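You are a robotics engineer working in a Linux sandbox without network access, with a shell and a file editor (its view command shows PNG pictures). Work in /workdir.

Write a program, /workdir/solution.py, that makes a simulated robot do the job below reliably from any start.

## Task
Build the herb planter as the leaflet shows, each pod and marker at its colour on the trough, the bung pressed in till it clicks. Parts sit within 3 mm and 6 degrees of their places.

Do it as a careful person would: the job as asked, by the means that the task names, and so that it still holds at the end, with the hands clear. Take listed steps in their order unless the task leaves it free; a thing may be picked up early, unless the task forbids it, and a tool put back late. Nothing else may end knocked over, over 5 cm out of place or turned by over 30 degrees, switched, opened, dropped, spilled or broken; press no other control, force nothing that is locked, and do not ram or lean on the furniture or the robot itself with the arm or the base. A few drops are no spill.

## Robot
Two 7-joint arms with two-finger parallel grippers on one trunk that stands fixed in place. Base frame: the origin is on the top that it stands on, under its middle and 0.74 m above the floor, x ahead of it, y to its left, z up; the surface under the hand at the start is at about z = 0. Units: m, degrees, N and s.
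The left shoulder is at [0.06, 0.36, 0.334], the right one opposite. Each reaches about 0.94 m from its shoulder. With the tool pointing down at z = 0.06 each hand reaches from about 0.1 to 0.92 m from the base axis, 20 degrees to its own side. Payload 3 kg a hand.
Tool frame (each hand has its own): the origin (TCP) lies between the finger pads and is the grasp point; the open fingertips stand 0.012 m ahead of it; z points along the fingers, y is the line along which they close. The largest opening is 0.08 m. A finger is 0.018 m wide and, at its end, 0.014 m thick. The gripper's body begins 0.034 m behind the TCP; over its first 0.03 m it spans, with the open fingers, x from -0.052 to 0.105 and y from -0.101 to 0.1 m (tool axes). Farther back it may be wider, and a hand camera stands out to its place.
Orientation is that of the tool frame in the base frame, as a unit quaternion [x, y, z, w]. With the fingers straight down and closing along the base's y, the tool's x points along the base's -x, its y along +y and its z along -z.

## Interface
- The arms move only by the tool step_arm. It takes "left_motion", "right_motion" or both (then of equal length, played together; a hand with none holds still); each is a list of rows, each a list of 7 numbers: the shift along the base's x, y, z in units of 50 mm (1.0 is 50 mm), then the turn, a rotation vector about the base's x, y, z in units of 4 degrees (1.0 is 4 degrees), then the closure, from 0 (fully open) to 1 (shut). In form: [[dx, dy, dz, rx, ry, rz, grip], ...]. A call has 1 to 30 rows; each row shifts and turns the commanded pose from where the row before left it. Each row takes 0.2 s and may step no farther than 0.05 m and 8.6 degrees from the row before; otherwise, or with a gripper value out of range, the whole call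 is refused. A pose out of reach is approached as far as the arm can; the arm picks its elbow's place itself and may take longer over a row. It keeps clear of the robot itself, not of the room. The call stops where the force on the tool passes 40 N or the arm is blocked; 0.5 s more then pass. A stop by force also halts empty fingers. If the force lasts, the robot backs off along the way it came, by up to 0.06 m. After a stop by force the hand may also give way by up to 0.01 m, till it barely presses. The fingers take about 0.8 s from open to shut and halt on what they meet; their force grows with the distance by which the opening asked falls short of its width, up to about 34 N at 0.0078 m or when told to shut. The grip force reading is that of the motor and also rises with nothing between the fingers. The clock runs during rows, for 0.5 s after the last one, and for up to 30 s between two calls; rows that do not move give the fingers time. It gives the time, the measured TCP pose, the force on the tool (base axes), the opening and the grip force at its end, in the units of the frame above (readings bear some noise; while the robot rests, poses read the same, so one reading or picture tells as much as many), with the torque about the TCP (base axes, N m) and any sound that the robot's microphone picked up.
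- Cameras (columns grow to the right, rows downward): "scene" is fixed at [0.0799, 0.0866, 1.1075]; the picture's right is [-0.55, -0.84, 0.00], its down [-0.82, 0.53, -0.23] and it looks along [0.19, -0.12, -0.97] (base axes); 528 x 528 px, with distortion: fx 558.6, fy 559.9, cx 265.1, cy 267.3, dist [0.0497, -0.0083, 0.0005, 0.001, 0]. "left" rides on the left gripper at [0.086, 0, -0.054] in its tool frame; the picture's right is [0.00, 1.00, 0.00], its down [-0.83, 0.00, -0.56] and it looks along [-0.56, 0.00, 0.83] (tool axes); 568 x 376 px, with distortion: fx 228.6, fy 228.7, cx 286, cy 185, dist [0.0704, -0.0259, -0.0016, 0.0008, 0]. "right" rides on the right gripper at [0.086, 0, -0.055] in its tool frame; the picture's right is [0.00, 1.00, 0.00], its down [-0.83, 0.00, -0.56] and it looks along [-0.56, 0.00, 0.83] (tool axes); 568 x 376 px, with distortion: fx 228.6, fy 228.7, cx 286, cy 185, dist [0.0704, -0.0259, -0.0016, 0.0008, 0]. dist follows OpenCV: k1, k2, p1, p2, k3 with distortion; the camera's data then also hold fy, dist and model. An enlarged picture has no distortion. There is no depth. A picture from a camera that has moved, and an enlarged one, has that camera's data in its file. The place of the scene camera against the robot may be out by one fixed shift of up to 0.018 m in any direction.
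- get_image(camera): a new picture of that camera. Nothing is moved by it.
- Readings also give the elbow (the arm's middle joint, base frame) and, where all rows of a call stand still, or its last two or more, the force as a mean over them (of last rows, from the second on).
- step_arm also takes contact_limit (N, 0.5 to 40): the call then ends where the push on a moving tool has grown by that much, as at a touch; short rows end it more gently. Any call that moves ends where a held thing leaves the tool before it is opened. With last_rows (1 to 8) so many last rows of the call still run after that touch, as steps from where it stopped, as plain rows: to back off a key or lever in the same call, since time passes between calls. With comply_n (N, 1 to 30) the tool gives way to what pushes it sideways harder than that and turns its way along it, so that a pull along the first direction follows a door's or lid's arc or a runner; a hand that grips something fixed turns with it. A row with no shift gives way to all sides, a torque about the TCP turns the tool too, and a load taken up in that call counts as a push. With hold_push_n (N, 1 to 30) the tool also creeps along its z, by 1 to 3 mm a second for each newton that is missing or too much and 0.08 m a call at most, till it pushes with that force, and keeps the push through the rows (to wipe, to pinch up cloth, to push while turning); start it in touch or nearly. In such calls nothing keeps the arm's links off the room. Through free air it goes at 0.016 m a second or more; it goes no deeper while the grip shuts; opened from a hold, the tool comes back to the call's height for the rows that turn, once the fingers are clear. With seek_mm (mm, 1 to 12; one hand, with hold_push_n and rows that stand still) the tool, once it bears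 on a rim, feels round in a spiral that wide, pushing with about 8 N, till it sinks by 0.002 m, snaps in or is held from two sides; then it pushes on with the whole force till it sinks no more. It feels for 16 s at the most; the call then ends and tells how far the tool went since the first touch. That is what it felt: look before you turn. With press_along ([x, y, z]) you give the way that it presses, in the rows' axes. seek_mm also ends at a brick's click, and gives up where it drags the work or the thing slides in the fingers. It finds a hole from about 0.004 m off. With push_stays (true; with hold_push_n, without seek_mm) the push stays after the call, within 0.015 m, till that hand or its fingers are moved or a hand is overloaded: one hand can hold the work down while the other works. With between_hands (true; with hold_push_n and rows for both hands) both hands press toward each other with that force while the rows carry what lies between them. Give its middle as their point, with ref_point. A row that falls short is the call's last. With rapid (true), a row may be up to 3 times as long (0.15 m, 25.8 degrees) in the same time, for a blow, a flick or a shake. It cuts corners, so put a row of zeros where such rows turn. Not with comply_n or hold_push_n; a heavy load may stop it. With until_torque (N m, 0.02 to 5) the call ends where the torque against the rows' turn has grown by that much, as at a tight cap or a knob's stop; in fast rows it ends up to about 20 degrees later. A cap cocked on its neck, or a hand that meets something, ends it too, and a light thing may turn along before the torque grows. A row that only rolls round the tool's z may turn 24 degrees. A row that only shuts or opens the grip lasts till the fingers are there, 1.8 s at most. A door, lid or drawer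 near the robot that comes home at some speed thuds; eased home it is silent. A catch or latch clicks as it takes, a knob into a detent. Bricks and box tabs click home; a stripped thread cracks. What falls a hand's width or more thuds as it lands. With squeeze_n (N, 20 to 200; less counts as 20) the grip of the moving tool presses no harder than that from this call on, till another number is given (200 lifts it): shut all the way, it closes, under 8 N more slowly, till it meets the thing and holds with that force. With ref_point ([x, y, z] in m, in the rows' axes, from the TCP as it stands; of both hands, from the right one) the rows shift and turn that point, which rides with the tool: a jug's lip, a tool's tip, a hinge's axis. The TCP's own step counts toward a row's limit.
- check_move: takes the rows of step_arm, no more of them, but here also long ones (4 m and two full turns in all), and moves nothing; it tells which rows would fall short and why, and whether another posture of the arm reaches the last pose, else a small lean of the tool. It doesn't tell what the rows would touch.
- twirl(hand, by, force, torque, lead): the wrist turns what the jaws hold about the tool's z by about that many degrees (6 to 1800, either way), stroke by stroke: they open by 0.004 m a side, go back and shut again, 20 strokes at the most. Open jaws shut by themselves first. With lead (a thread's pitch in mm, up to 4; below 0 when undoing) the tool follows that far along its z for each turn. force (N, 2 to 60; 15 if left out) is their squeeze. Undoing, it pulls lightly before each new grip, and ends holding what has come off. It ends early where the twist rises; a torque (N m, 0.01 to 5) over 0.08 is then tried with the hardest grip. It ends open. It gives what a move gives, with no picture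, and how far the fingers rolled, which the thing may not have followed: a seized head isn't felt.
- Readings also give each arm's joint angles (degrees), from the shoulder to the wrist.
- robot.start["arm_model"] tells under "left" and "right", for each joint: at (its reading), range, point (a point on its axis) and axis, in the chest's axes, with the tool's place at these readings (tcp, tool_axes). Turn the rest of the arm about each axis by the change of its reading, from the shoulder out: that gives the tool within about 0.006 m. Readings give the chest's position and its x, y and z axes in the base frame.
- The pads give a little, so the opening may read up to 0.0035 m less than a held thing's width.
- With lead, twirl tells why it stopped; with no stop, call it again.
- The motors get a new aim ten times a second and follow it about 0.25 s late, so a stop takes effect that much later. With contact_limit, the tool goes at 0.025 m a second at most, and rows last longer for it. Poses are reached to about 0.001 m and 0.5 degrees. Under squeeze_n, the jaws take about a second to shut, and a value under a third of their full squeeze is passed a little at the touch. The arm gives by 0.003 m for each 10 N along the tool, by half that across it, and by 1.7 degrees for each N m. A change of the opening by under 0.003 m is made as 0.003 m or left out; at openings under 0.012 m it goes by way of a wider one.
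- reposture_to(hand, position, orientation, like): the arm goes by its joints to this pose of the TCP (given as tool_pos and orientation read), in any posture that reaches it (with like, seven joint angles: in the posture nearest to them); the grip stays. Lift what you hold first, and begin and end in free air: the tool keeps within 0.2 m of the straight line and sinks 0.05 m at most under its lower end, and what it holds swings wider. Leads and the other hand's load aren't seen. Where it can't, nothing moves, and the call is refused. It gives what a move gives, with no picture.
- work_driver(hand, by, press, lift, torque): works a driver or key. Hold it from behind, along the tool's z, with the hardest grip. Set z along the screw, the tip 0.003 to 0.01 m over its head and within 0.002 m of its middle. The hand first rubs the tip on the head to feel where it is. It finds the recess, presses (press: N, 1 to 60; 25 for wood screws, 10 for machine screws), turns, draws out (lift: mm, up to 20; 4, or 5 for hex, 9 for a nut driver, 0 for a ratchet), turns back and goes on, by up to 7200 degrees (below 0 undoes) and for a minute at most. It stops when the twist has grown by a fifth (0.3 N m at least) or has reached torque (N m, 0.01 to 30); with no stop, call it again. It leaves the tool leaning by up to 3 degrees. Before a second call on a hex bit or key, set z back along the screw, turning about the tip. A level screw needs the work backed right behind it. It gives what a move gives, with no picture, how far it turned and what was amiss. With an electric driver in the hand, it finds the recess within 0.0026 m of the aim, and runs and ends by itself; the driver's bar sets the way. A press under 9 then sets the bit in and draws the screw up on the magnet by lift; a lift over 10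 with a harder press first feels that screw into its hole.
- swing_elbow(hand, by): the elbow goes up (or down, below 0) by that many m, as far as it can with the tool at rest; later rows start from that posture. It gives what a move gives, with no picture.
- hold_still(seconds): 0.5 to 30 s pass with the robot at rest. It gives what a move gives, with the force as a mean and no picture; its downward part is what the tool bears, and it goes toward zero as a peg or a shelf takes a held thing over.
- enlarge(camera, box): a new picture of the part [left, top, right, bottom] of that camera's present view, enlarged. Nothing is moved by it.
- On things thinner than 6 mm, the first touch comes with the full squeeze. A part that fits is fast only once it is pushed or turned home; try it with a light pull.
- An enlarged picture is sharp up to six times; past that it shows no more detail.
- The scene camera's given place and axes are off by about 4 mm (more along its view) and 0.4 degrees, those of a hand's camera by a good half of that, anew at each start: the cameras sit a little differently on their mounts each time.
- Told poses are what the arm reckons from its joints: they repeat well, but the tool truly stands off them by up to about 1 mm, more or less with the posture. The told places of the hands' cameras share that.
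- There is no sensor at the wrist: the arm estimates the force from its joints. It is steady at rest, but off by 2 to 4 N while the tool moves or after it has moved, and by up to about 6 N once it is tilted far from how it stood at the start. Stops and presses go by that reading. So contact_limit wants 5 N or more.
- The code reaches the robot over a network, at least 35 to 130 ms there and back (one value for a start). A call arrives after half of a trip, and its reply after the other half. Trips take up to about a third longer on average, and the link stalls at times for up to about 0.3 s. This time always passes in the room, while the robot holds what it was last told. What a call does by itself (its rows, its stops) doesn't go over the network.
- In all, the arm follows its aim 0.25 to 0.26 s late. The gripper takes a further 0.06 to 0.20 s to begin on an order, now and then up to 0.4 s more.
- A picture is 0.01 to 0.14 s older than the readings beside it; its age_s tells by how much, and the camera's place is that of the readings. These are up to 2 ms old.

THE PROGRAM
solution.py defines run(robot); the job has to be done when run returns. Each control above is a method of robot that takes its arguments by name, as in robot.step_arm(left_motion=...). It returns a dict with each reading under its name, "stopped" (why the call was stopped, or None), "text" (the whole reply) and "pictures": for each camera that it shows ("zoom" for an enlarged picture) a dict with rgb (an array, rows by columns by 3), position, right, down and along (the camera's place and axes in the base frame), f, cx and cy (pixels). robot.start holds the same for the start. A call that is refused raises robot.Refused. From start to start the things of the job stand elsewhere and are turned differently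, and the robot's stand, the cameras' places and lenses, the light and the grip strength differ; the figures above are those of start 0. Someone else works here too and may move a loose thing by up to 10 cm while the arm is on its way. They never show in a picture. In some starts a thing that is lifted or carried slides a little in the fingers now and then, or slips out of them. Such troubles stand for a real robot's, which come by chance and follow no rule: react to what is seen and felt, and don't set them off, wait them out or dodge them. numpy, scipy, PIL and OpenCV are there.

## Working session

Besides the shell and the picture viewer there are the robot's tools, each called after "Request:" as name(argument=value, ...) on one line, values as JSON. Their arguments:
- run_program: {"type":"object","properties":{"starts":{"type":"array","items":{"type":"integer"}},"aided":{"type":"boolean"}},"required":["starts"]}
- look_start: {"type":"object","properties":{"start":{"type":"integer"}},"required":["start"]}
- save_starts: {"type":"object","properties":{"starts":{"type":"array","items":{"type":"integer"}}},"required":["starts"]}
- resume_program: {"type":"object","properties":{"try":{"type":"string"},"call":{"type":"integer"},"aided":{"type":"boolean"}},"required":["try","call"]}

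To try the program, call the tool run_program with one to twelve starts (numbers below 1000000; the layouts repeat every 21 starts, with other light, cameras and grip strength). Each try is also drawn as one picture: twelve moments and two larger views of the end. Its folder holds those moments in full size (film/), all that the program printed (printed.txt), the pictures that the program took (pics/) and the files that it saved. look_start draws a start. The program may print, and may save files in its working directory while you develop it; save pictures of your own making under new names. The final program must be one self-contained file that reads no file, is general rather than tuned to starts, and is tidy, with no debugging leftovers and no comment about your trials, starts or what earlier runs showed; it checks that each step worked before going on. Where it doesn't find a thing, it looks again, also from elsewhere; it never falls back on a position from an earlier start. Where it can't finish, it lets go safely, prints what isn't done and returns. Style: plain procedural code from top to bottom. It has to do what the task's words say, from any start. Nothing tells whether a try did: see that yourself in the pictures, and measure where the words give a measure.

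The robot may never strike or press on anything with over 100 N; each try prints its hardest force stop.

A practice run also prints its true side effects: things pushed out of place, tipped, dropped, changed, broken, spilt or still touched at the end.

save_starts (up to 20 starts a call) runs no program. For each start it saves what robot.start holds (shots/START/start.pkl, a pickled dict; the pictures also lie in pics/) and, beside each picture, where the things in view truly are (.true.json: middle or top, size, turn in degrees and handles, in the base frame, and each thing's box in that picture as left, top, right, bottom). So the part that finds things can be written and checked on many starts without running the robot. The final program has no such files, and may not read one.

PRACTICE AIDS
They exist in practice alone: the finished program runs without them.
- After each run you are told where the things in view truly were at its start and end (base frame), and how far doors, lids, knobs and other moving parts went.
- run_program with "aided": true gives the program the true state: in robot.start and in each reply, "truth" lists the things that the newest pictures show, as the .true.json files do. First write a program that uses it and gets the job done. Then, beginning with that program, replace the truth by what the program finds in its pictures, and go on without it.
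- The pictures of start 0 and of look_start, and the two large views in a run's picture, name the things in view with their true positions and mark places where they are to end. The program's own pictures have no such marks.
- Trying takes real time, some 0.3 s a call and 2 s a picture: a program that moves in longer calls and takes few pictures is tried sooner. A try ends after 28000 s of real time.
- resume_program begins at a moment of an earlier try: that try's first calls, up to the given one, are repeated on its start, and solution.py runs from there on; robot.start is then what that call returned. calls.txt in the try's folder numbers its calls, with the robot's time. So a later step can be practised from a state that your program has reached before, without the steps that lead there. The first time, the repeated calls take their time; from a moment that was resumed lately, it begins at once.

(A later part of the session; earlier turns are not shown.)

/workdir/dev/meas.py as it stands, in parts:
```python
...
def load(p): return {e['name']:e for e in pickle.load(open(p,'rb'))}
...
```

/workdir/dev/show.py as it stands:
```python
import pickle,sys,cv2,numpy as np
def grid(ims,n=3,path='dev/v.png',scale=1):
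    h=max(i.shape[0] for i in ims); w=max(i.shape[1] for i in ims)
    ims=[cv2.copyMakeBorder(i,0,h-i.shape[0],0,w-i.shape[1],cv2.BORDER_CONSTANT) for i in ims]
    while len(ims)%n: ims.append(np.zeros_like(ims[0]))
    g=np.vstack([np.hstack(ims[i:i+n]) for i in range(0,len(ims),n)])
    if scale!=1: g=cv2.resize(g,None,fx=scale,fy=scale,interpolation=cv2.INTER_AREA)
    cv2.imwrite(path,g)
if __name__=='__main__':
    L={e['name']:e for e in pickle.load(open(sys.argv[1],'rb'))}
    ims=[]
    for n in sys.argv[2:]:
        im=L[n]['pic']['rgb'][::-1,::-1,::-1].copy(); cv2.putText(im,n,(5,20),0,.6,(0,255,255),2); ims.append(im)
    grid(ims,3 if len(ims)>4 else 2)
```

```bash
cd /workdir && cat src/50_cam.py src/55_colour.py src/60_fit.py
```

```text
# ---------------------------------------------------------------- taking pictures

MOUNT = {hand: frame([85.65, 0, height], rot(2, 90) @ rot(0, -34.2)) for hand, height in (('left', -54.6), ('right', -53.7))}


def camera_of(view):
    return view['told'] @ now['camera fix'][view['hand']]


def project(view, points, camera=None):
    local = carry(inverse(camera_of(view) if camera is None else camera), points)
    return view['centre'] + view['f'] * local[..., :2] / np.maximum(local[..., 2:], 1e-3)


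def rays(view, pixels):
    flat = (np.asarray(pixels, float) - view['centre']) / view['f']
    return unit(np.concatenate([flat, np.ones(flat.shape[:-1] + (1,))], -1) @ camera_of(view)[:3, :3].T)


def in_picture(view, pixels, border=2):
    return ((pixels > border) & (pixels < np.array(view['rgb'].shape[1::-1]) - 1 - border)).all(-1)


def make_view(hand, picture, opening):
    axes = Rotation.from_matrix(np.array([picture['right'], picture['down'], picture['along']]).T).as_matrix()
    told = frame(1000 * np.array(picture['position']), axes)
    return {'hand': hand, 'told': told, 'tool': told @ inverse(MOUNT[hand]), 'opening': opening, 'f': picture['f'],
            'centre': np.array([picture['cx'], picture['cy']]), 'rgb': np.asarray(picture['rgb']),
            'smooth': cv2.GaussianBlur(np.float32(picture['rgb']), (0, 0), 0.7)}


def photograph(hand, window):
    """An enlarged picture of a window (left, top, right, bottom) of a hand's camera."""
    picture = now['robot'].enlarge(camera=hand, box=[float(v) for v in window])['pictures']['zoom']
    view = make_view(hand, picture, opening_of(hand))
    now['seen tool'][hand] = view['tool']
    now['tool offset'][hand] = view['tool'][:3, 3] - 1000 * reading(hand, 'tool_pos')
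    return view


def close_up(hand, points, spare=8):
    """A picture that just takes in these points, with some mm to spare."""
    lens = now['robot'].start['pictures'][hand]
    size = np.array(lens['rgb'].shape[1::-1], float)
    local = carry(inverse(tool_of(hand) @ MOUNT[hand] @ now['camera fix'][hand]), points)
    flat = np.clip(local[:, :2] / np.maximum(local[:, 2:], 10), -1.3, 1.3)
    square = (flat ** 2).sum(1, keepdims=True)
    pixels = [lens['cx'], lens['cy']] + lens['f'] * flat * (1 + lens['dist'][0] * square + lens['dist'][1] * square ** 2)
    low, high = np.clip(pixels.min(0), 0, size), np.clip(pixels.max(0), 0, size)
    extent = high - low + 2 * spare * lens['f'] / max(np.median(local[:, 2]), 60)
    half = size / 2 * np.clip((extent / size).max(), 1 / 6, 1)
    middle = np.clip((low + high) / 2, half, size - half)
    return photograph(hand, np.concatenate([np.maximum(middle - half, 0), np.minimum(middle + half, size)]))


def wide_views(hand):
    """Two pictures that cover all that a hand's camera sees beyond its fingers."""
    height, width = now['robot'].start['pictures'][hand]['rgb'].shape[:2]
    return [photograph(hand, [left, 0, left + width * 2 // 3, height * 2 // 3]) for left in (0, width - width * 2 // 3)]


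def aim_camera(hand, target, bearing, slant, reach, leeway=25):
    """Brings a hand's camera to look at a point: toward a bearing, slanting from the vertical, from a distance."""
    poses, costs = [], []
    for swerve in np.arange(-leeway, leeway + 1, 12.5 if leeway < 60 else 20):
        for lean, back in ((0, 0), (-10, 0), (10, 0), (0, 50), (-10, 50), (20, 50)):
            sight = rot(2, bearing + swerve) @ rot(1, -slant - lean) @ -UP
            axes = rot(2, bearing + swerve) @ rot(1, 21 - slant - lean) @ DOWN
            poses.append(frame(target - (reach + back) * sight - axes @ MOUNT[hand][:3, 3], axes))
            costs.append(3 * abs(swerve) / leeway + abs(lean) / 5 + back / 20)
    joints = best_posture(hand, poses, costs)
    if joints is None or not travel(hand, joints):
        return False
    play(hand, [np.zeros(6)])
    return True
# ---------------------------------------------------------------- colours

# Ranges of log(red / green), log(blue / green) and log brightness for each colour, and how soft their ends are.
COLOURS = {
    'trough': [(-0.12, 0.01, -0.50, -0.20, 3.3, 6, 0.025)],
    'cream': [(0.05, 0.18, -0.36, -0.17, 4.3, 6, 0.02), (-0.02, 0.12, -0.25, 0.03, 5.47, 6, 0.02)],
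    'white': [(-0.03, 0.04, -0.08, 0.03, 5.2, 6, 0.02), (0.0, 0.12, -0.22, -0.05, 5.42, 6, 0.02)],
    'black': [(-0.03, 0.14, -0.2, 0.0, 0, 3.6, 0.03), (0.04, 0.13, -0.16, -0.04, 0, 4.7, 0.025)],
    'brown': [(0.15, 0.36, -0.45, -0.15, 0, 4.2, 0.03)],
    'wood': [(0.22, 0.42, -0.7, -0.38, 4.1, 5.4, 0.04)],
    'teal': [(-0.5, -0.19, -0.12, 0.16, 3.3, 5.5, 0.025)],
    'green': [(-0.8, -0.33, -1.0, -0.42, 0, 6, 0.06)],
    'purple': [(0.22, 0.65, 0.28, 0.75, 0, 6, 0.06)],
    'yellow': [(0.0, 0.4, -1.9, -0.85, 3.3, 6, 0.06)],
    'orange': [(0.5, 0.9, -1.1, -0.45, 3.3, 6, 0.06)],
    'red': [(0.85, 1.4, -0.42, -0.05, 3.3, 6, 0.06)],
}
TROUGH_TINT = np.array([-0.025, -0.27])


def tint_of(rgb):
    logs = np.log(rgb + np.float32(8))
    return logs[..., 0] - logs[..., 1], logs[..., 2] - logs[..., 1], logs.sum(-1) / 3


def likeness(view, colour, rgb):
    """From 0 to 1, how well some pixels of a view match a colour."""
    red, blue, light = tint_of(rgb)
    cast = np.float32(now['colour cast'][view['hand']])
    best = 0
    for *ends, softness in COLOURS[colour]:
        excess = sum(((value - np.clip(value, low, high)) / soft) ** 2 for value, low, high, soft
                     in zip((red - cast[0], blue - cast[1], light), ends[::2], ends[1::2], (softness, softness, 0.1)))
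        best = np.maximum(best, np.exp(-0.5 * excess))
    return best


def colour_map(view, colour):
    """Where a view shows a colour; black has to be darker than its surroundings, which a broad shadow is not."""
    like = likeness(view, colour, view['smooth'])
    if colour == 'black':
        light = tint_of(cv2.GaussianBlur(view['smooth'], (0, 0), 1.5))[2]
        size = int(min(75 * view['f'] / view['told'][2, 3], 200))
        like *= np.clip((cv2.morphologyEx(light, cv2.MORPH_CLOSE, np.ones((size, size))) - light) / 0.3, 0, 1)
    return like


def edge_weight(view, colour, contrast, inside, outside):
    """How much a step in a picture looks like the border of a piece of this colour."""
    if colour == 'clear':
        return 0.8 * contrast ** 2 / (contrast ** 2 + 0.04 ** 2) * (inside[..., 0] < outside[..., 0])
    match = likeness(view, colour, inside) * (1 - 0.5 * likeness(view, colour, outside))
    return contrast ** 2 / (contrast ** 2 + 0.07 ** 2) * (0.3 + 0.7 * match)


def balance_colours(views, trough):
    """Takes each camera's colour cast from the top of the trough."""
    spots = carry(trough, [(u, v, TOP) for u in np.arange(-155, 156, 10) for v in (45, -47)])
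    for hand in HANDS:
        samples = []
        for view in views:
            pixels = project(view, spots)
            if view['hand'] == hand:
                columns, rows = pixels[in_picture(view, pixels)].round().astype(int).T
                samples.extend(view['smooth'][rows, columns])
        samples = np.array([sample for sample in samples if 60 < sample[1] < 235])
        if len(samples) > 10:
            now['colour cast'][hand] = np.clip(np.median(tint_of(samples)[:2], axis=1) - TROUGH_TINT, -0.12, 0.12)
# ---------------------------------------------------------------- fitting a part's outline to pictures

def piece_edges(solid, eye):
    """Points and directions along the rims, edges and outlines of one solid."""
    shape, at, size = solid
    lines, points, tangents = [], [], []
    heights = [-size[2], size[2]] if size[2] > 0.1 else [size[2]]
    if shape == 'box':
        corners = np.array([(-1, -1), (1, -1), (1, 1), (-1, 1)]) * size[:2]
        lines += [([*corners[k - 1], z], [*corners[k], z]) for k in range(4) for z in heights]
        lines += [([*corner, -size[2]], [*corner, size[2]]) for corner in corners]
    else:
        for z in heights:
            radius = size[int(z > 0)]
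            around = np.linspace(0, 2 * np.pi, int(14 + 1.3 * radius), endpoint=False)
            points.append(np.stack([radius * np.cos(around), radius * np.sin(around), np.full(len(around), z)], 1))
            tangents.append(np.stack([-np.sin(around), np.cos(around), 0 * around], 1))
        x, y, z = (eye - at[:3, 3]) @ at[:3, :3]
        cosine = (size[:2].mean() + z * (size[1] - size[0]) / (2 * size[2])) / np.hypot(x, y)
        if abs(cosine) < 1:
            for a in np.arctan2(y, x) + np.array([-1, 1]) * np.arccos(cosine):
                lines.append([[r * np.cos(a), r * np.sin(a), z] for r, z in zip(size[:2], (-size[2], size[2]))])
    for start, end in np.array(lines):
        length = np.linalg.norm(end - start)
        if length > 3:
            count = int(1.6 * length ** 0.55)
            points.append(start + ((np.arange(count) + 1) / (count + 1))[:, None] * (end - start))
            tangents.append(np.tile((end - start) / length, (count, 1)))
    return carry(at, np.vstack(points)), np.vstack(tangents) @ at[:3, :3].T


def outline(kind, pose, eye):
    """The edges of a part that show from the eye: points, tangents, outward normals and the colour inside."""
    colours = np.array([colour for colour, _ in PIECES[kind]] + ['none'])
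    solids = placed(pose, [solid for _, solid in PIECES[kind]])
    edges = [piece_edges(solid, eye) for solid in solids]
    owner = np.concatenate([[k] * len(points) for k, (points, _) in enumerate(edges)])
    points, tangents = (np.vstack(column) for column in zip(*edges))
    normals = unit(np.cross(points - eye, tangents))
    probes = unit(np.vstack([points - 0.15 * normals, points + 0.15 * normals]) - eye)
    ranges = np.linalg.norm(points - eye, axis=1)
    depths = np.array([ray_entry(solid, eye, probes) for solid in solids] + [np.full(len(probes), 1e6)])
    depths[np.ix_(colours == 'clear', np.tile(colours[owner] != 'clear', 2))] = np.inf
    first, depths = depths.argmin(0).reshape(2, -1), depths.min(0).reshape(2, -1)
    flipped = first[0] != owner
    normals[flipped] *= -1
    inner, outer = np.where(flipped, first[::-1], first)
    beyond = np.where(flipped, depths[0], depths[1]) - ranges
    keep = (inner == owner) & (beyond > -0.8) & ((colours[inner] != colours[outer]) | (beyond > 4))
    marks = colours[owner] == 'mark'
    normals[marks] *= -1
    inside = colours[np.where(marks, outer, owner)]
    keep &= inside != 'none'
    return points[keep], tangents[keep], normals[keep], inside[keep]


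def hand_solids(tool, opening):
    """The gripper, for telling what it hides."""
    solids = [box([-22, -102, -110], [22, 102, -33]), box([-54, -18, -90], [-28, 18, -43])]
    for side in (1, -1):
        solids += [slab(21, 17, -7, 13, 0, side * (opening / 2 + 6.5)), slab(22, 18, -19, -7, 0, side * (opening / 2 + 14)),
                   slab(22, 22, -34, -19, 0, side * (opening / 2 + 17))]
    return placed(tool, solids)


def edge_candidates(view, kind, pose, hiders, reach):
    """For each visible edge point of a part, the four likeliest steps in the picture within reach (mm) of it."""
    camera = camera_of(view)
    eye = camera[:3, 3]
    points, tangents, normals, colours = outline(kind, pose, eye)
    keep = in_picture(view, project(view, points, camera), 3) & ((points - eye) @ camera[:3, 2] > 20)
    keep[keep] = ~hidden(hiders + hand_solids(view['tool'], view['opening']), eye, points[keep] + 0.7 * normals[keep])
    if keep.sum() < 4:
        return None
    points, tangents, normals, colours = points[keep], tangents[keep], normals[keep], colours[keep]
    pixels = project(view, points, camera)
    across = (project(view, points + 0.1 * normals, camera) - pixels) * 10
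    along = unit(project(view, points + 0.1 * tangents, camera) - pixels)
    pixel_size = 1 / np.linalg.norm(across, axis=1)
    count = int(np.clip(reach / np.median(pixel_size), 4, 60) / 0.7) + 4
    offsets = 0.7 * np.arange(-count, count + 1) * pixel_size[:, None]
    grid = pixels[:, None] + offsets[..., None] * across[:, None]
    profile = sum(cv2.remap(view['smooth'], np.float32(grid + k * along[:, None]), None, cv2.INTER_LINEAR,
                            borderMode=cv2.BORDER_REPLICATE) for k in (-1.3, 0, 1.3)) / 3
    slope = np.linalg.norm(profile[:, 2:] - profile[:, :-2], axis=2)
    before, middle, after = slope[:, 2:-4], slope[:, 3:-3], slope[:, 4:-2]
    places = offsets[:, 4:-4] + 0.35 * pixel_size[:, None] * np.clip((before - after) / (before - 2 * middle + after - 1e-6), -1, 1)
    inside, outside = profile[:, 1:-7], profile[:, 7:-1]
    contrast = middle / (profile[:, 4:-4].mean(2) + 25)
    weights = np.zeros(middle.shape)
    for colour in set(colours):
        rows = colours == colour
        weights[rows] = edge_weight(view, colour, contrast[rows], inside[rows], outside[rows])
    weights *= (middle > before) & (middle >= after)
    best = np.argsort(-weights * np.exp(-0.3 * (places / reach) ** 2), axis=1)[:, :4]
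    return {'points': points, 'normals': normals, 'places': np.take_along_axis(places, best, 1),
            'weights': np.take_along_axis(weights, best, 1), 'blur': np.hypot(0.6 * pixel_size, 0.12)}


def shows(view, points):
    """Whether the box round these points reaches into a view."""
    pixels = project(view, points)
    return (pixels.max(0) > 0).all() and (pixels.min(0) < view['rgb'].shape[1::-1]).all()


def joined(matches):
    return {key: np.concatenate([match[key] for match in matches]) for key in matches[0]}


def motion_rates(match, pivot):
    """How each edge point moves outward with the shifts and turns of a frame."""
    lever = np.cross(match['points'] - pivot[:3, 3], match['normals'])
    return np.hstack([match['normals'] @ pivot[:3, :3], np.radians(lever @ pivot[:3, :3])])


def agreement(match, moves, width):
    """For each set of outward moves and each edge point, how well its candidates agree with the move."""
    misses = (match['places'] - moves[..., None]) / np.hypot(match['blur'], width)[:, None]
    return match['weights'] / (1 + 0.5 * misses ** 2) ** 2


def search_motion(match, rates, spread, slack):
    """The motion within its spread that most edge points agree on, by narrowing random trials."""
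    chance = np.random.default_rng(1)
    some = slice(None, None, 1 + len(rates) // 260)
    match, rates = {key: value[some] for key, value in match.items()}, rates[some]
    middle, scatter = np.zeros(len(spread)), np.diag(spread ** 2)
    for _ in range(5):
        trials = chance.multivariate_normal(middle, scatter, 350, method='cholesky')
        trials[0] = middle
        width = np.hypot(slack, 0.35 * np.sqrt(((rates @ scatter) * rates).sum(1).mean()))
        scores = agreement(match, trials @ rates.T, width).max(-1).mean(-1) * (1 - 0.012 * ((trials / spread) ** 2).sum(1))
        elite = trials[np.argsort(-scores)[:18]]
        middle, scatter = elite[:9].mean(0), np.cov(elite.T) + 0.08 * scatter
    return middle


def settle_motion(match, rates, spread, motion, origin, slack):
    """Robust least squares from a first motion; gives the motion and its covariance."""
    index = np.arange(len(rates))
    for width in slack + np.array([0.8, 0.5, 0.3, 0.15, 0.05, 0, 0]):
        votes = agreement(match, rates @ motion, width)
        pick = votes.argmax(1)
        weights = votes[index, pick] / (match['blur'] ** 2 + slack ** 2) * min(1, 3 * len(spread) ** 2 / len(rates))
        information = rates.T @ (weights[:, None] * rates) + np.diag(spread ** -2)
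        motion = np.linalg.solve(information, rates.T @ (weights * match['places'][index, pick]) + origin / spread ** 2)
    return motion, np.linalg.inv(information)


def fit(views, kind, pose, spread, hiders, pivot=None, slack=0.3):
    """Fits a part to pictures from a first pose, which may be off by spread (three shifts, three turns of the
    pivot frame). Gives the pose, the share of its outline that is seen, and how many points could be seen."""
    spread = np.array(spread, float)
    pivot = frame(carry(pose, middle_of(kind))) if pivot is None else pivot
    views = [view for view in views if shows(view, carry(pose, corners_of(kind)))]
    total, score, count = np.zeros(6), 0, 0
    reach = 2 * spread[:3].max() + np.radians(2 * spread[3:].max()) * min(span_of(kind), 120) / 2 + 1
    for stage, reach in enumerate((reach, reach / 3 + 1, 1.5)):
        matches = [edge_candidates(view, kind, pose, hiders, reach) for view in views]
        matches = [match for match in matches if match]
        if not matches:
            return pose, 0, 0
        match = joined(matches)
        rates = motion_rates(match, pivot)
        motion = search_motion(match, rates, spread / (1 + 2 * stage), slack) if stage < 2 else np.zeros(6)
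        motion, _ = settle_motion(match, rates, spread, motion, -total, slack)
        step = pivot @ frame(motion[:3], turn(motion[3:])) @ inverse(pivot)
        pose, pivot, total = step @ pose, shifted(pivot, pivot[:3, :3] @ motion[:3]), total + motion
        score, count = agreement(match, rates @ motion, slack + 0.15).max(1).mean(), len(rates)
    return pose, score, count


def calibrate(views, trough):
    """Finds the trough's pose together with how each hand's camera sits on its mount."""
    spread = np.array([8, 8, 0.5, 0.1, 0.1, 3] + [2, 2, 2, 0.3, 0.3, 0.3] * 2)
    total = np.zeros(18)
    for reach, slack in ((10, 3), (6, 1.5), (3, 0.6), (2, 0.3)):
        matches, rates = [], []
        for view in views:
            match = edge_candidates(view, 'trough', trough, [], reach)
            if match:
                own = -motion_rates(match, camera_of(view))
                matches.append(match)
                rates.append(np.hstack([motion_rates(match, trough)] + [own * (view['hand'] == hand) for hand in HANDS]))
        motion, _ = settle_motion(joined(matches), np.vstack(rates), spread, np.zeros(18), -total, slack)
        total += motion
        steps = [frame(step[:3], turn(step[3:])) for step in motion.reshape(3, 6)]
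        trough = trough @ steps[0]
        for hand, step in zip(HANDS, steps[1:]):
            now['camera fix'][hand] = now['camera fix'][hand] @ step
    return trough
```

```bash
cd /workdir && cat src/65_find.py dev/lib.py dev/f1.py dev/e6.py dev/f7.py
```

```text
# ---------------------------------------------------------------- finding things

SURE, LIKELY = 0.4, 0.27
CELL = 3.0
AREA = np.array([[40.0, -720], [680, 500]])


def telling_colours(kind):
    """The colour that gives a part away, then its others that show well."""
    colours = [colour for colour, _ in PIECES[kind] if colour not in ('mark', 'clear', 'white') or kind == 'bar']
    return [colour for colour in dict.fromkeys(colours) if colour != 'mark']


def colour_volume(views, colours, height):
    """For each cell of the space over the table, the share of the views that show one of these colours there."""
    size = tuple(int(n) for n in (AREA[1] - AREA[0]) / CELL)
    levels = np.arange(0, height + 2 * CELL, 2 * CELL)
    sums = np.zeros((len(levels), size[1], size[0], 2), np.float32)
    for view in views:
        like = np.max([colour_map(view, colour) for colour in colours], 0)
        layers = np.dstack([like, np.ones_like(like)]).astype(np.float32)
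        lens = np.array([[view['f'], 0, view['centre'][0]], [0, view['f'], view['centre'][1]], [0, 0, 1]])
        mapping = lens @ inverse(camera_of(view))[:3]
        x, y = np.meshgrid(np.arange(size[0], dtype=np.float32), np.arange(size[1], dtype=np.float32))
        for level, z in enumerate(levels):
            plane = mapping @ np.array([[CELL, 0, AREA[0, 0]], [0, CELL, AREA[0, 1]], [0, 0, z], [0, 0, 1]])
            ahead = np.float32(plane[2, 0]) * x + np.float32(plane[2, 1]) * y + np.float32(plane[2, 2]) > 60
            sums[level] += cv2.warpPerspective(layers, plane, size, flags=cv2.INTER_LINEAR | cv2.WARP_INVERSE_MAP) * ahead[..., None]
    return sums[..., 0] / (sums[..., 1] + 0.3)


def volume_at(volume, points):
    cells = np.rint((points - [*AREA[0], 0]) / [CELL, CELL, 2 * CELL]).astype(int)
    x, y, z = (np.clip(cells[..., k], 0, volume.shape[2 - k] - 1) for k in range(3))
    return volume[z, y, x]


@lru_cache(None)
def probes_of(kind):
    """Points inside the telling piece of a part, inside the whole of it, and just outside it."""
    colours = telling_colours(kind)
    low, high = corners_of(kind)[[0, -1]]
    cloud = np.random.default_rng(2).uniform(low - 8, high + 8, (30000, 3))
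    depth = [distance([solid for colour, solid in PIECES[kind] if colour in some], cloud) for some in (colours[:1], colours)]
    openings = [(shape, at, size + [0, 0, 20]) for colour, (shape, at, size) in PIECES[kind] if colour == 'mark']
    if kind == 'plate':
        depth = [np.maximum(d, -distance(openings, cloud)) for d in depth]
    inner = [cloud[d < 0.3 * d.min()][:30] for d in depth]
    return inner[0], inner[1], cloud[(depth[1] > 4) & (depth[1] < 7)][:50]


def guesses(views, kind, floors, count, tilts=None):
    """Resting poses of a kind of part that the colours in the views speak for, best first."""
    colours = telling_colours(kind)
    height = max(floors) + min(span_of(kind), 170 if is_round(kind) else 72)
    telling = colour_volume(views, colours[:1], height)
    whole = telling if len(colours) == 1 else colour_volume(views, colours, height)
    key, inner, outer = probes_of(kind)
    anchor = key[np.argmin(np.linalg.norm(key - key.mean(0), axis=1))]
    found = []
    for floor in floors:
        for tilt in RESTS[family(kind)] if tilts is None else tilts:
            upright = is_round(kind) and tilt in (0, 180)
            yaws = [0] if upright else np.arange(0, 360, min(20, 800 / span_of(kind)))
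            rest = resting(kind, tilt, 0, [0, 0, floor])
            level = telling[min(int(round(carry(rest, anchor)[2] / (2 * CELL))), len(telling) - 1)]
            seeds = np.argwhere(level > max(0.2, 0.4 * level.max()))[:, ::-1] * CELL + AREA[0]
            seeds = np.pad(seeds[::1 + len(seeds) // (6000 if upright else 1200)], ((0, 0), (0, 1)))
            for yaw in yaws if len(seeds) else []:
                pose = frame(axes=rot(2, yaw)) @ rest
                pose[:2, 3] -= carry(pose, anchor)[:2]
                around = carry(pose, outer)
                shares = [volume_at(volume, seeds[:, None] + points).mean(1) for volume, points in (
                    (telling, carry(pose, key)), (whole, carry(pose, inner)), (whole, around[around[:, 2] > floor - 5]))]
                scores = (shares[0] + shares[1]) / 2 - 0.7 * shares[2]
                for _ in range(count):
                    best = scores.argmax()
                    found.append((scores[best], tilt, shifted(pose, seeds[best])))
                    scores[np.linalg.norm(seeds - seeds[best], axis=1) < 25] = -1
    chosen = []
    for score, tilt, pose in sorted(found, key=lambda guess: -guess[0]):
        near = [other for _, other, at in chosen if np.linalg.norm(carry(at, anchor) - carry(pose, anchor)) < 25]
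        if score > 0.08 and tilt not in near and len(chosen) < count:
            chosen.append((score, tilt, pose))
    return chosen


def loose(solids):
    return [solid for solid in solids if solid[1][2, 3] > 20]


def rated(views, kind, guess, floors, hiders, widely=True):
    """Fits a part from a guess. Gives a score for the match, which falls if the pose is impossible, and the pose."""
    pose, score, seen = fit(views, kind, guess, [6, 6, 2, 5, 5, 8], hiders, slack=0.6) if widely else (guess, 1, 0)
    if score > 0.1:
        pose, score, seen = fit(views, kind, pose, [2, 2, 2, 5, 5, 4], hiders, slack=0.5)
    surface = carry(pose, surface_of(kind))
    afloat = max(0, np.abs(np.array(floors) - surface[:, 2].min()).min() - 2)
    overlap = max(0, -distance(loose(hiders), surface, 5).min() - 2)
    return score * seen / (seen + 25) / (1 + afloat / 12 + overlap / 5), pose


def locate(views, kind, floors, hiders, wanted=1):
    """Up to so many poses at which the views show a part of this kind, each with its score."""
    tried = [rated(views, kind, guess, floors, hiders) for _, _, guess in guesses(views, kind, floors, 2 + 4 * wanted)]
    for place in HOLDERS.get(family(kind), []):
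        pose, score, seen = fit(views, kind, now['mat'] @ frame(place), [1, 1, 0.5, 0.3, 0.3, 0.5], hiders, slack=0.6)
        taken = distance(loose(hiders), carry(pose, surface_of(kind)), 5).min() < -1.5
        tried.append((0 if taken else 1.3 * score * seen / (seen + 25), pose))
    found = []
    for _ in range(wanted + 2):
        if not tried or len(found) == wanted:
            break
        score, pose = max(tried, key=lambda entry: entry[0])
        middle = carry(pose, middle_of(kind))
        if score < SURE or (kind == 'bung' and score < 0.7):
            floor = max([height for height in floors if height < carry(pose, surface_of(kind))[:, 2].min() + 5] or [0])
            for tilt in RESTS[family(kind)] + [22]:
                for yaw in [0] if is_round(kind) and tilt % 180 == 0 else range(0, 360, 45):
                    other = rated(views, kind, resting(kind, tilt, yaw, [*middle[:2], floor]), floors, hiders)
                    score, pose = max((score, pose), other, key=lambda entry: entry[0])
            score, pose = max((score, pose), rated(views, kind, pose, floors, hiders), key=lambda entry: entry[0])
        body = placed(pose, solids_of(kind))
        tried = [(rating, at) for rating, at in tried if distance(body, carry(at, surface_of(kind)), 5).min() > -3
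                 and np.linalg.norm(carry(at, middle_of(kind)) - middle) > 12]
        if score > LIKELY:
            found.append((score, pose))
            hiders = hiders + body
    return found


def find_trough(views):
    """The trough's pose, from its colour and then its edges; None if it is not in the views."""
    volume = colour_volume(views, ['trough'], TOP)
    top = np.argwhere(cv2.blur(volume[int(TOP / (2 * CELL))], (5, 5)) > 0.4)[:, ::-1] * CELL + AREA[0]
    if len(top) < 200:
        return None
    best = (0.3, None)
    middle = np.median(top, axis=0)
    top = top[np.linalg.norm(top - middle, axis=1) < 200]
    along = np.linalg.eigh(np.cov(top.T))[1][:, 1]
    for yaw in heading(along) + np.array([0, 180]):
        for slide in (0, -25, 25):
            pose = frame([*top.mean(0), 0], rot(2, yaw)) @ frame([slide, 0, 0])
            for spread in ([14, 9, 1, 0.2, 0.2, 3], [4, 4, 1, 0.2, 0.2, 1]):
                pose, score, _ = fit(views, 'trough', pose, spread, [], slack=1.5)
            best = max(best, (score, pose), key=lambda entry: entry[0])
    return best[1]


def find_leaflet(views, hiders):
    """The pose of the leaflet, which leans back behind the mat."""
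    best = (0, None)
    for u in range(-75, 100, 30):
        for v in (175, 195, 215):
            pose = now['mat'] @ frame([u, v, 0], rot(0, -30))
            for spread in ([10, 7, 0.1, 0.2, 0.1, 2.5], [3, 3, 0.1, 0.2, 0.1, 0.7]):
                pose, score, _ = fit(views, 'leaflet', pose, spread, hiders, frame(pose[:3, 3], now['mat'][:3, :3]), 1.2)
            best = max(best, (score, pose), key=lambda entry: entry[0])
    return best
import glob,pickle,sys,time
sys.path.insert(0,'/workdir/dev')
from show import grid
for _f in sorted(glob.glob('/workdir/src/*.py')): exec(compile(open(_f).read(),_f,'exec'))
np.set_printoptions(precision=2,suppress=True,linewidth=170)
STARTS=[0,1,3,4,5,6,8,9,11,12,14,17]
def reset():
    now.clear(); now['colour cast']={h:np.zeros(2) for h in HANDS}; now['parts']=[]; now['camera fix']={h:np.eye(4) for h in HANDS}
def prep(v):
    v['smooth']=cv2.GaussianBlur(np.float32(v['rgb']),(0,0),0.7); return v
def survey_of(s):
    V,t=pickle.load(open(f'/workdir/runs/012_start{s}/survey.pkl','rb'))
    return [prep(v) for p in V for v in p],t
def kind_of(n):
    for a,b in (('basil','green'),('thyme','purple'),('chives','yellow')):
        if a in n: return n.replace(a,b)
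    return n.split()[-1]
def draw(v,items,hiders=(),flip=True,scale=1):
    im=cv2.resize(v['rgb'][:,:,::-1].copy(),None,fx=scale,fy=scale,interpolation=cv2.INTER_CUBIC)
    for kind,pose in items:
        eye=camera_of(v)[:3,3]; P,T,N,C=outline(kind,pose,eye)
        P=P[(P-eye)@camera_of(v)[:3,2]>10]
        if len(P): P=P[~hidden(list(hiders)+hand_solids(v['tool'],v['opening']),eye,P)]
        for a in (project(v,P)+.5)*scale-.5:
            if abs(a).max()<5000: cv2.circle(im,(int(a[0]*16),int(a[1]*16)),14,(255,0,255),-1,cv2.LINE_AA,4)
    return im[::-1,::-1].copy() if flip else im
def pv(p): return np.concatenate([p[:3,3],[angle(p[:3,2],UP),heading(p[:3,0])]])
exec(open('/workdir/dev/lib.py').read())
F=pickle.load(open('dev/fits.pkl','rb'))
KINDS=[('plate',1),('bar',1),('post',2),('float',1),('tube',1)]+[(h+' pod',1) for h in HERBS]+[(h+' marker',1) for h in HERBS]+[('bung',1),('dome',3),('basket',3)]
for s in (map(int,sys.argv[1:]) if sys.argv[1:] else STARTS):
    reset(); V,t=survey_of(s); t00=time.time()
    T0=F[s][0]; now['camera fix']=F[s][1]; balance_colours(V,T0)
    hid=placed(T0,FIXTURES+[TROUGH_BODY])+ROOM; o=[]; now['mat']=T0
    sc,p=find_leaflet(V,hid); o.append('leaf %.2f %s'%(sc,pv(inverse(T0)@p)[[0,1,4]].round(1)))
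    for k,n in KINDS:
        g=locate(V,k,[49] if k=='bar' else [0,10],hid,n)
        tr=[(np.array(x['centre'])*1000,x['tilt']) for x in t if kind_of(x['name'])==k]
        e=[]
        for sc,q in g:
            hid=hid+placed(q,solids_of(k))
            m=carry(q,middle_of(k)); d=[np.linalg.norm(m-x) for x,_ in tr]
            good=d and min(d)<4 and abs(pv(q)[3]-tr[np.argmin(d)][1])<5
            e.append('%.2f'%sc+('' if good or (not d and pv(q)[3]<4) else ' !t%d%s'%(pv(q)[3],carry(inverse(T0),m).round().astype(int).tolist())+(' d%.0f t%d'%(min(d),tr[np.argmin(d)][1]) if d else '')))
        o.append(k[:1]+k.split()[-1][:4]+' '+','.join(e)+(' MISSING' if len(g)<n else ''))
    print(s,round(time.time()-t00),' | '.join(o),flush=True)
import pickle
def solids_around(p): return ROOM+[box([140,-600,0],[520,400,110]),box([320,80,0],[460,400,185]),box([520,-450,0],[800,300,200]),box([570,-450,0],[800,300,320])]
def run(robot):
    now.update(robot=robot,closure={'left':0,'right':0},held={'left':None,'right':None}); note(robot.start)
    now['camera fix']={h:np.eye(4) for h in HANDS}; now['tool offset']={h:np.zeros(3) for h in HANDS}
    V=[]
    T=np.array([x for x in robot.start['truth'] if 'trough' in x['name']][0]['centre'])*1000
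    truth=robot.start['truth']
    travel('right',REST)
    for h,tgt,b,s,d in [('left',[330,-90,30],0,5,470),('left',T+[20,0,0],0,42,340),('left',T+[0,60,0],-90,12,400),('left',T+[-30,200,0],180,15,390),
                        ('right',T+[0,-250,0],0,25,400),('right',T+[0,-290,0],70,8,420),('right',T+[0,-40,0],100,30,380),('right',T+[-20,-230,0],180,15,400)]:
        ok=aim_camera(h,np.array(tgt,float),b,s,d); print(ok,end=' ')
        V.append(wide_views(h))
    pickle.dump((V,truth),open('survey.pkl','wb'))
exec(open('/workdir/dev/lib.py').read())
from scipy.optimize import minimize
F=pickle.load(open('dev/fits.pkl','rb'))
def rect(v,P,u,w):
    X=carry(P,np.stack(np.broadcast_arrays(u[None],0,w[:,None]),-1).reshape(-1,3)); q=project(v,X).reshape(len(w),len(u),2).astype(np.float32)
    return cv2.remap(v['smooth'],q,None,cv2.INTER_LINEAR),in_picture(v,q)
ims=[]
for s in STARTS:
    reset(); V,t=survey_of(s); T0=F[s][0]; now['camera fix']=F[s][1]
    def P(x): return T0@frame([0,x[0],0],rot(2,x[1])@rot(0,-x[2]))
    def cost(x,b=3):
        u=np.arange(-140,140,2.);w=np.arange(20,160,2.); R=[]
        for i in (5,12,3,2):
            a,m=rect(V[i],P(x),u,w); a=np.log(a.mean(2)+8); a=cv2.GaussianBlur(a,(0,0),b/2)-cv2.GaussianBlur(a,(0,0),b*2); R.append(a*cv2.erode(np.uint8(m),np.ones((13,13))))
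        return -sum((R[i]*R[j]).sum() for i in range(4) for j in range(i))
    x=min(([v,y,20] for v in range(170,240,4) for y in range(-6,7,2)),key=cost)
    x=minimize(lambda x:cost(x,1.2),x,method='Nelder-Mead',options=dict(initial_simplex=np.array(x)+np.vstack([np.zeros(3),np.diag([2,1,1])]),xatol=.05,fatol=.1)).x
    print(s,x,pv(P(x)))
    if s in(0,9,12):
      for i in (5,12):
        a,m=rect(V[i],P(x),np.arange(-300,300,1.),np.arange(330,-20,-1.)); a=np.uint8(a)[:,:,::-1].copy()
        for k in range(0,600,50): cv2.line(a,(k,0),(k,350),(255,0,255)); 
        for k in range(30,350,50): cv2.line(a,(0,k),(600,k),(255,0,255))
        ims.append(a)
grid(ims,2)
```

```bash
cd /workdir && cat dev/e7.py dev/show.py dev/dims.py; ls runs runs/015* shots/0 shots/0/pics; python3 -c "
import json;d=json.load(open('/workdir/shots/0/pics/000_scene.true.json'));print(json.dumps(d)[:3500])"
```

```text
import pickle
TR=frame([347.7,-82.2,0],rot(2,-87.1))
SOL=placed(TR,[box([-400,-141,0],[385,158,10]),box([-165,-53,0],[165,53,72]),box([-165,100,0],[165,134,62]),('box',frame([0,290,130],rot(0,-20)),np.array([300,40,200.]))])
TH={'post':drum(7,0,180,-355,72),'post2':drum(7,0,180,-290,72),'float':drum(7,0,110,-355,-28),'tube':drum(10,0,94,-355,-93)}
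TH={k:placed(TR,[v])[0] for k,v in TH.items()}
TH.update(b1=drum(26,0,65,291,-340),b2=drum(26,0,65,221,-335),b3=drum(26,0,65,370,-299),d1=drum(30,0,63,258,-475),dome=drum(30,0,63,358,-452),d3=drum(30,0,63,489,-418),p1=drum(18,0,73,319,141),p2=drum(18,0,73,460,180),p3=drum(18,0,73,254,62))
def solids_around(p): return ROOM+SOL+[v for k,v in TH.items() if k!=now.get('skip')]
LOG=[]
def travel(hand,joints):
    route=joint_route(hand,joints_of(hand),joints,scene_for(hand))
    return route is not None and all(swing(hand,stop) for stop in route)
def load_balls(a,b): return None
CAM=frame([86,0,-54.5],np.array([[0,1,0],[-.8282,0,-.5605],[-.5605,0,.8282]]).T)
def zoom_at(h,name,X,size):
    v=carry(inverse(tool_of(h)@CAM),X); x,y=v[:2]/v[2]; r2=x*x+y*y; k=1+0.0704*r2-0.0259*r2*r2
    u,w=286+228.6*x*k,185+228.6*y*k; hw=min(283,max(47,228.6*size/v[2]/2)); hh=hw*376/568
    u=np.clip(u,hw,568-hw); w=np.clip(w,hh,376-hh)
    r=now['robot'].enlarge(camera=h,box=[float(b) for b in [u-hw,w-hh,u+hw,w+hh]])
    LOG.append(dict(name=name,hand=h,pic=r['pictures']['zoom'],read={k:v for k,v in now['readings'].items() if k!='pictures'}))
def best(h,poses,op=40,down=0):
    c=[]
    for T in poses:
        if ball_gap(solids_around(None),shifted(T,[0,0,-down]),PALM_BALLS)<1: continue
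        P=postures(h,T)
        if not len(P): continue
        P=P[arm_gap(h,P,solids_around(None),REST)>15]
        c+=[(k,q) for k,q in zip(posture_cost(h,P),P)]
    for k,q in sorted(c,key=lambda a:a[0]):
        T=tool_at(h,q); tr=follow(h,q,[shifted(T,[0,0,-down*k/4]) for k in range(1,5)])
        if tr is not None and arm_gap(h,tr,solids_around(None),REST).min()>10: return q
def look_from(h,X,dist,yaw,pitch):
    Ts=[]
    for dy in (0,-15,15,-30,30):
        R=rot(2,yaw+dy)@rot(1,-pitch)@DOWN; C=frame(axes=R)@CAM
        q=best(h,[frame(np.array(X)-dist*C[:3,2]-C[:3,3],R)])
        if q is not None: print('view',dy,q.round(), travel(h,q)); return
    print('no view')
def run(robot):
    now.update(robot=robot,closure={'left':0,'right':0},held={'left':None,'right':None}); note(robot.start)
    def one(name,h,P,yaws,w,size,drop,shows):
        o=OTHER[h]; now['skip']=name
        q=best(h,[frame(np.array(P)+[0,0,110],rot(2,y)@DOWN) for y in yaws],down=110); print(name,q)
        if q is None: return
        assert travel(h,q); set_jaws(h,min(80,w+16)); T=frame(P,tool_at(h,q)[:3,:3]); glide(h,shifted(T,[0,0,25])); print(glide(h,T,stride=5,contact_limit=10))
        set_jaws(h,0,squeeze_n=20 if name!='bar' else 200); print(name,opening_of(h),reading(h,'contact_force'))
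        glide(h,shifted(T,[0,0,110])); print(reading(h,'contact_force'),reading(h,'moment')); zoom_at(h,name+'_own',tool_of(h)[:3,3]-[0,0,drop],size*1.2)
        H=np.array([400,-40,380.])
        for i,(yaws,dz) in enumerate(shows):
            qq=best(h,[frame(H+[0,0,dz],rot(2,y)@DOWN) for y in yaws]); print(qq is not None and travel(h,qq))
            if i==0: look_from(o,H-[0,0,drop],330,90 if o=='right' else -90,56)
            zoom_at(o,name+'_side%d'%i,H+[0,0,dz-drop],size)
        travel(o,REST)
        assert travel(h,q); glide(h,shifted(T,[0,0,30])); print(glide(h,T,stride=5,contact_limit=8))
        set_jaws(h,min(80,w+16)); glide(h,shifted(T,[0,0,110])); now['skip']=None
    now['camera fix']={h:np.eye(4) for h in HANDS}; now['tool offset']={h:np.zeros(3) for h in HANDS}
    travel('right',REST)
    W=lambda *a: carry(TR,a)
    A=range(0,360,15)
    try:
        one('plate','left',[204+6.3,-101+32.4,27],[-11,169],34,260,8,[([0,180],0),([0,180],70),([-90],70)]); travel('left',REST)
        #one('dome','right',[358,-452,64],A,16,130,25,[([90,-90],0),([90,-90],90)])
        #one('bar','right',W(118,117.3,62),[93,-87],32,420,8,[([90,-90],0),([90,-90],70)])
    finally:
        pickle.dump(LOG,open('log.pkl','wb'))
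import pickle,sys,cv2,numpy as np
def grid(ims,n=3,path='dev/v.png',scale=1):
    h=max(i.shape[0] for i in ims); w=max(i.shape[1] for i in ims)
    ims=[cv2.copyMakeBorder(i,0,h-i.shape[0],0,w-i.shape[1],cv2.BORDER_CONSTANT) for i in ims]
    while len(ims)%n: ims.append(np.zeros_like(ims[0]))
    g=np.vstack([np.hstack(ims[i:i+n]) for i in range(0,len(ims),n)])
    if scale!=1: g=cv2.resize(g,None,fx=scale,fy=scale,interpolation=cv2.INTER_AREA)
    cv2.imwrite(path,g)
if __name__=='__main__':
    L={e['name']:e for e in pickle.load(open(sys.argv[1],'rb'))}
    ims=[]
    for n in sys.argv[2:]:
        im=L[n]['pic']['rgb'][::-1,::-1,::-1].copy(); cv2.putText(im,n,(5,20),0,.6,(0,255,255),2); ims.append(im)
    grid(ims,3 if len(ims)>4 else 2)
def dims(kind,instances,reach=1.5,slack=.3,spread=(2,2,2,3,3,3)):
    """instances: (views,pose,hiders). joint linear fit of poses and per-edge offsets"""
    rows=[];names={}
    M=[];R=[];G=[]
    for views,pose,hid in instances:
        ms=[m for m in (edge_candidates(v,kind,pose,hid,reach) for v in views) if m]
        if not ms: continue
        m=joined(ms); L=carry(inverse(pose),m['points']); n=m['normals']@pose[:3,:3]; g=[]
        zs=sorted({round(at[2,3]+k*sz[2],1) for _,(_,at,sz) in PIECES[kind] for k in(-1,1)})
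        for p,nn in zip(L,n):
            z=round(p[2],1); e={}
            if is_round(kind):
                r=np.hypot(*p[:2]); rad=nn[:2]@p[:2]/r
                if z in zs and abs(p[2]-z)<.03: e[f'z{z}r{r:.1f}:r']=rad; e[f'z{z}r{r:.1f}:z']=nn[2]
                else:
                    k=np.searchsorted(zs,p[2]); f=(p[2]-zs[k-1])/(zs[k]-zs[k-1])
                    if zs[k]-zs[k-1]>30: e[f'side{zs[k-1]}-{zs[k]}:lo']=rad*(1-f); e[f'side{zs[k-1]}-{zs[k]}:hi']=rad*f
                    else: e[f'side{zs[k-1]}-{zs[k]}']=rad
            else:
                for c,(sh,at,sz) in PIECES[kind]:
                    q=p-at[:3,3]
                    if sh=='drum' and abs(np.hypot(*q[:2])-sz[0])<.02 and abs(q[2])<.1: e={f'hole{sz[0]}z{at[2,3]:.0f}':nn[:2]@q[:2]/sz[0]}
                    if sh=='box' and (abs(q)<sz+.01).all() and (abs(abs(q)-sz)<.005).sum()>=2:
                        e={f'box{2*sz[0]:.0f}:'+'xyz'[k]+('+-'[int(q[k]<0)] if k==2 else ''):nn[k]*(np.sign(q[k]) if k<2 else 1) for k in range(3) if abs(abs(q[k])-sz[k])<.005}
            g.append(e)
        M.append(m);R.append(motion_rates(m,pose));G+=g
    names=sorted({k for e in G for k in e}); N=len(G); J=np.zeros((N,len(names)+6*len(M))); i=0
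    for k,r in enumerate(R): J[i:i+len(r),len(names)+6*k:len(names)+6*k+6]=r; i+=len(r)
    for i,e in enumerate(G):
        for k,v in e.items(): J[i,names.index(k)]=v
    sp=np.r_[np.full(len(names),.7),np.tile(spread,len(M))]; m=joined(M)
    x,C=settle_motion(m,J,sp,0*sp,0*sp,slack+.3); x,C=settle_motion(m,J,sp,x,0*sp,slack)
    a=agreement(m,J@x,slack+.15).max(1)
    print(kind,len(M),'score %.2f -> %.2f'%(agreement(m,0*J@x,slack+.15).max(1).mean(),a.mean()))
    print('   '+'; '.join('%s %+.2f (n%d a%.2f)'%(n,x[i],(J[:,i]!=0).sum(),a[J[:,i]!=0].mean()) for i,n in enumerate(names) if C[i,i]<.12))
runs:
002_start1
003_start0
004_start0
005_start0
006_start0
007_start0
008_start0
009_start0
010_start0
011_start9
012_start0
012_start1
012_start11
012_start12
012_start14
012_start17
012_start3
012_start4
012_start5
012_start6
012_start8
012_start9
013_start0
014_start0
015_start0

runs/015_start0:
calls.txt
film
film.png
log.pkl
pics
printed.txt
solution.py

shots/0:
pics
start.pkl

shots/0/pics:
000_left.json
000_left.png
000_left.true.json
000_right.json
000_right.png
000_right.true.json
000_scene.json
000_scene.png
000_scene.true.json
{"time_s": 0.0, "things": [{"name": "herb planter trough", "centre": [0.348, -0.083, 0.041], "size": [0.33, 0.105, 0.062], "yaw": -87.0, "tilt": 0, "foot_top_z": [0.01, 0.072], "box": [172, 157, 344, 304]}, {"name": "pot plate", "centre": [0.204, -0.101, 0.018], "size": [0.2, 0.058, 0.015], "yaw": 79.0, "tilt": 0, "foot_top_z": [0.01, 0.025], "box": [255, 255, 361, 322]}, {"name": "pot basket", "centre": [0.291, -0.34, 0.038], "size": [0.052, 0.052, 0.055], "yaw": -77.0, "tilt": 0, "foot_top_z": [0.01, 0.065], "box": [372, 168, 400, 199]}, {"name": "seedling dome", "centre": [0.258, -0.475, 0.037], "size": [0.059, 0.059, 0.053], "yaw":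 178.0, "tilt": 0, "foot_top_z": [0.01, 0.063], "box": [429, 148, 464, 183]}, {"name": "basil pod", "centre": [0.319, 0.141, 0.042], "size": [0.035, 0.035, 0.063], "yaw": -87.0, "tilt": 0, "foot_top_z": [0.01, 0.073], "box": [156, 294, 179, 315]}, {"name": "basil marker", "centre": [0.28, 0.204, 0.034], "size": [0.034, 0.004, 0.046], "yaw": -87.0, "tilt": 0, "foot_top_z": [0.011, 0.057], "box": [141, 335, 159, 348]}, {"name": "pot basket", "centre": [0.221, -0.335, 0.038], "size": [0.052, 0.052, 0.055], "yaw": 93.0, "tilt": 0, "foot_top_z": [0.01, 0.065], "box": [390, 197, 419, 228]}, {"name": "seedling dome", "centre": [0.358, -0.452, 0.037], "size": [0.059, 0.059, 0.053], "yaw": -9.0, "tilt": 0, "foot_top_z": [0.01, 0.063], "box": [391, 116, 424, 150]}, {"name": "thyme pod", "centre": [0.46, 0.18, 0.042], "size": [0.035, 0.035, 0.063], "yaw": -155.0, "tilt": 0, "foot_top_z": [0.01, 0.073], "box": [99, 243, 124, 267]}, {"name": "thyme marker", "centre": [0.335, 0.207, 0.034], "size": [0.034, 0.004, 0.046], "yaw": -87.0, "tilt": 0, "foot_top_z": [0.011, 0.057], "box": [124, 310, 143, 325]}, {"name": "pot basket", "centre": [0.37, -0.299, 0.038], "size": [0.052, 0.052, 0.055], "yaw": 141.0, "tilt": 0, "foot_top_z": [0.01, 0.065], "box": [331, 147, 359, 179]}, {"name": "seedling dome", "centre": [0.489, -0.418, 0.037], "size": [0.059, 0.059, 0.053], "yaw": -102.0, "tilt": 0, "foot_top_z": [0.01, 0.063], "box": [341, 87, 372, 110]}, {"name": "chives pod", "centre": [0.254, 0.062, 0.042], "size": [0.035, 0.035, 0.063], "yaw": -102.0, "tilt": 0, "foot_top_z": [0.01, 0.073], "box": [212, 299, 231, 321]}, {"name": "chives marker", "centre": [0.225, 0.201, 0.034], "size": [0.034, 0.004, 0.046], "yaw": -87.0, "tilt": 0, "foot_top_z": [0.011, 0.057], "box": [157, 359, 176, 372]},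 {"name": "gauge tube", "centre": [0.237, 0.267, 0.052], "size": [0.02, 0.02, 0.084], "yaw": -87.0, "tilt": 0, "foot_top_z": [0.01, 0.094], "box": [120, 374, 141, 386]}, {"name": "level float", "centre": [0.302, 0.27, 0.06], "size": [0.013, 0.013, 0.1], "yaw": -87.0, "tilt": 0, "foot_top_z": [0.01, 0.11], "box": [99, 344, 119, 356]}]}
```

View /workdir/start0/pics/000_scene.png

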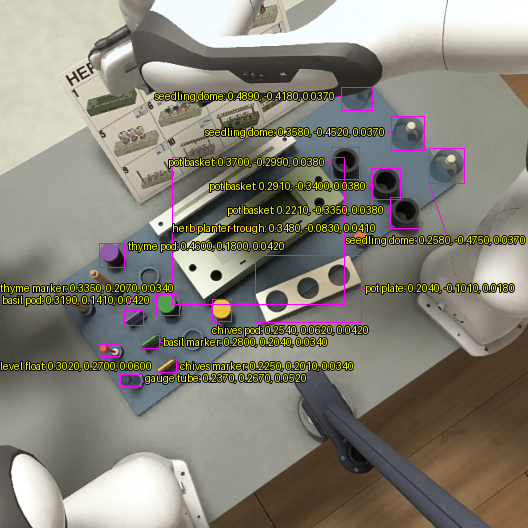

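```bash
cd /workdir && cat dev/sv.py; ls runs/00[3-9]*/ runs/01[0-4]_start0/ | head -80; python3 - <<'E'
import pickle
for r in ('003','004','005','007','010','014'):
    try:
        L=pickle.load(open(f'/workdir/runs/{r}_start0/log.pkl','rb'))
        print(r,[e['name'] for e in L])
    except Exception as e: print(r,e)
E
```

```text
import pickle,sys,cv2,numpy as np
sys.path.insert(0,'dev')
from show import grid
V,t=pickle.load(open(f'runs/012_start{sys.argv[1]}/survey.pkl','rb'))
ims=[]
for i in map(int,sys.argv[2:]):
    a,b=V[i]
    w=np.hstack([a['rgb'][:,:426],b['rgb'][:,142:]])
    im=w[::-1,::-1,::-1].copy(); cv2.putText(im,str(i),(5,20),0,.6,(0,255,255),2); ims.append(im)
grid(ims,2)
runs/003_start0/:
calls.txt
film
film.png
pics
printed.txt
solution.py

runs/004_start0/:
calls.txt
film
film.png
log.pkl
pics
printed.txt
solution.py

runs/005_start0/:
calls.txt
film
film.png
log.pkl
pics
printed.txt
solution.py

runs/006_start0/:
calls.txt
film
film.png
pics
printed.txt
solution.py

runs/007_start0/:
calls.txt
film
film.png
log.pkl
pics
printed.txt
solution.py

runs/008_start0/:
calls.txt
film
film.png
pics
printed.txt
solution.py

runs/009_start0/:
calls.txt
film
film.png
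pics
printed.txt
solution.py

runs/010_start0/:
calls.txt
film
film.png
log.pkl
pics
printed.txt
solution.py

runs/012_start0/:
calls.txt
film
film.png
pics
printed.txt
solution.py
survey.pkl

runs/013_start0/:
calls.txt
film
003 [Errno 2] No such file or directory: '/workdir/runs/003_start0/log.pkl'
004 ['T0', 'T0_0', 'T0_1', 'T0_2', 'T1', 'T1_0', 'T1_1', 'T1_2', 'T2', 'T2_0', 'T2_1', 'T2_2', 'T3', 'T3_0', 'T3_1', 'T3_2', 'T4', 'T4_0', 'T4_1', 'T4_2', 'T5', 'T5_0', 'T5_1', 'T5_2', 'T6', 'T6_0', 'T6_1', 'T6_2', 'T7', 'T7_0', 'T7_1', 'T7_2', 'plate', 'platez', 'L', 'basil', 'marker', 'tube', 'float', 'post']
005 ['H0', 'H0z', 'H0f', 'H1', 'H1z', 'H1f', 'H2f', 'H3f', 'F', 'Fz', 'B', 'B0', 'B1', 'B2', 'B2z', 'R0', 'basket0', 'dome0', 'dome20', 'bung0', 'R1', 'basket1', 'dome1', 'dome21', 'bung1']
007 ['post_pre', 'post_own', 'post_side', 'float_pre', 'float_own', 'float_side', 'tube_pre', 'tube_own', 'tube_side', 'marker_pre', 'marker_own', 'marker_side', 'marker_side2', 'pod_pre', 'pod_own', 'pod_side', 'bung_pre', 'bung_own', 'bung_side', 'basket_pre', 'basket_own', 'basket_side', 'dome_pre', 'dome_own', 'dome_side']
010 ['mast', 'float_own', 'float_side0', 'tube_own', 'tube_side0', 'bung_own', 'bung_side0', 'bung_side1', 'dome_own', 'dome_side0', 'dome_side1', 'plate_own', 'plate_side0', 'plate_side1', 'bar_own', 'bar_side0', 'bar_side1']
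014 ['dome_own', 'dome_side0', 'dome_side1', 'bar_own', 'bar_side0', 'bar_side1']
```

```bash
cd /workdir && python3 dev/sv.py 0 0 1 2 5 && cp dev/v.png dev/v1.png && python3 - <<'E'
import pickle,sys
sys.path.insert(0,'dev')
from show import grid
L={e['name']:e for e in pickle.load(open('runs/007_start0/log.pkl','rb'))}
L.update({e['name']:e for e in pickle.load(open('runs/015_start0/log.pkl','rb'))})
L.update({e['name']:e for e in pickle.load(open('runs/014_start0/log.pkl','rb'))})
ims=[L[n]['pic']['rgb'][::-1,::-1,::-1].copy() for n in ['post_own','float_own','tube_own','marker_own','pod_own','bung_own','basket_own','dome_own','plate_own']]
grid(ims,3,'dev/v2.png',0.8)
E
```

```text
(no output)
```

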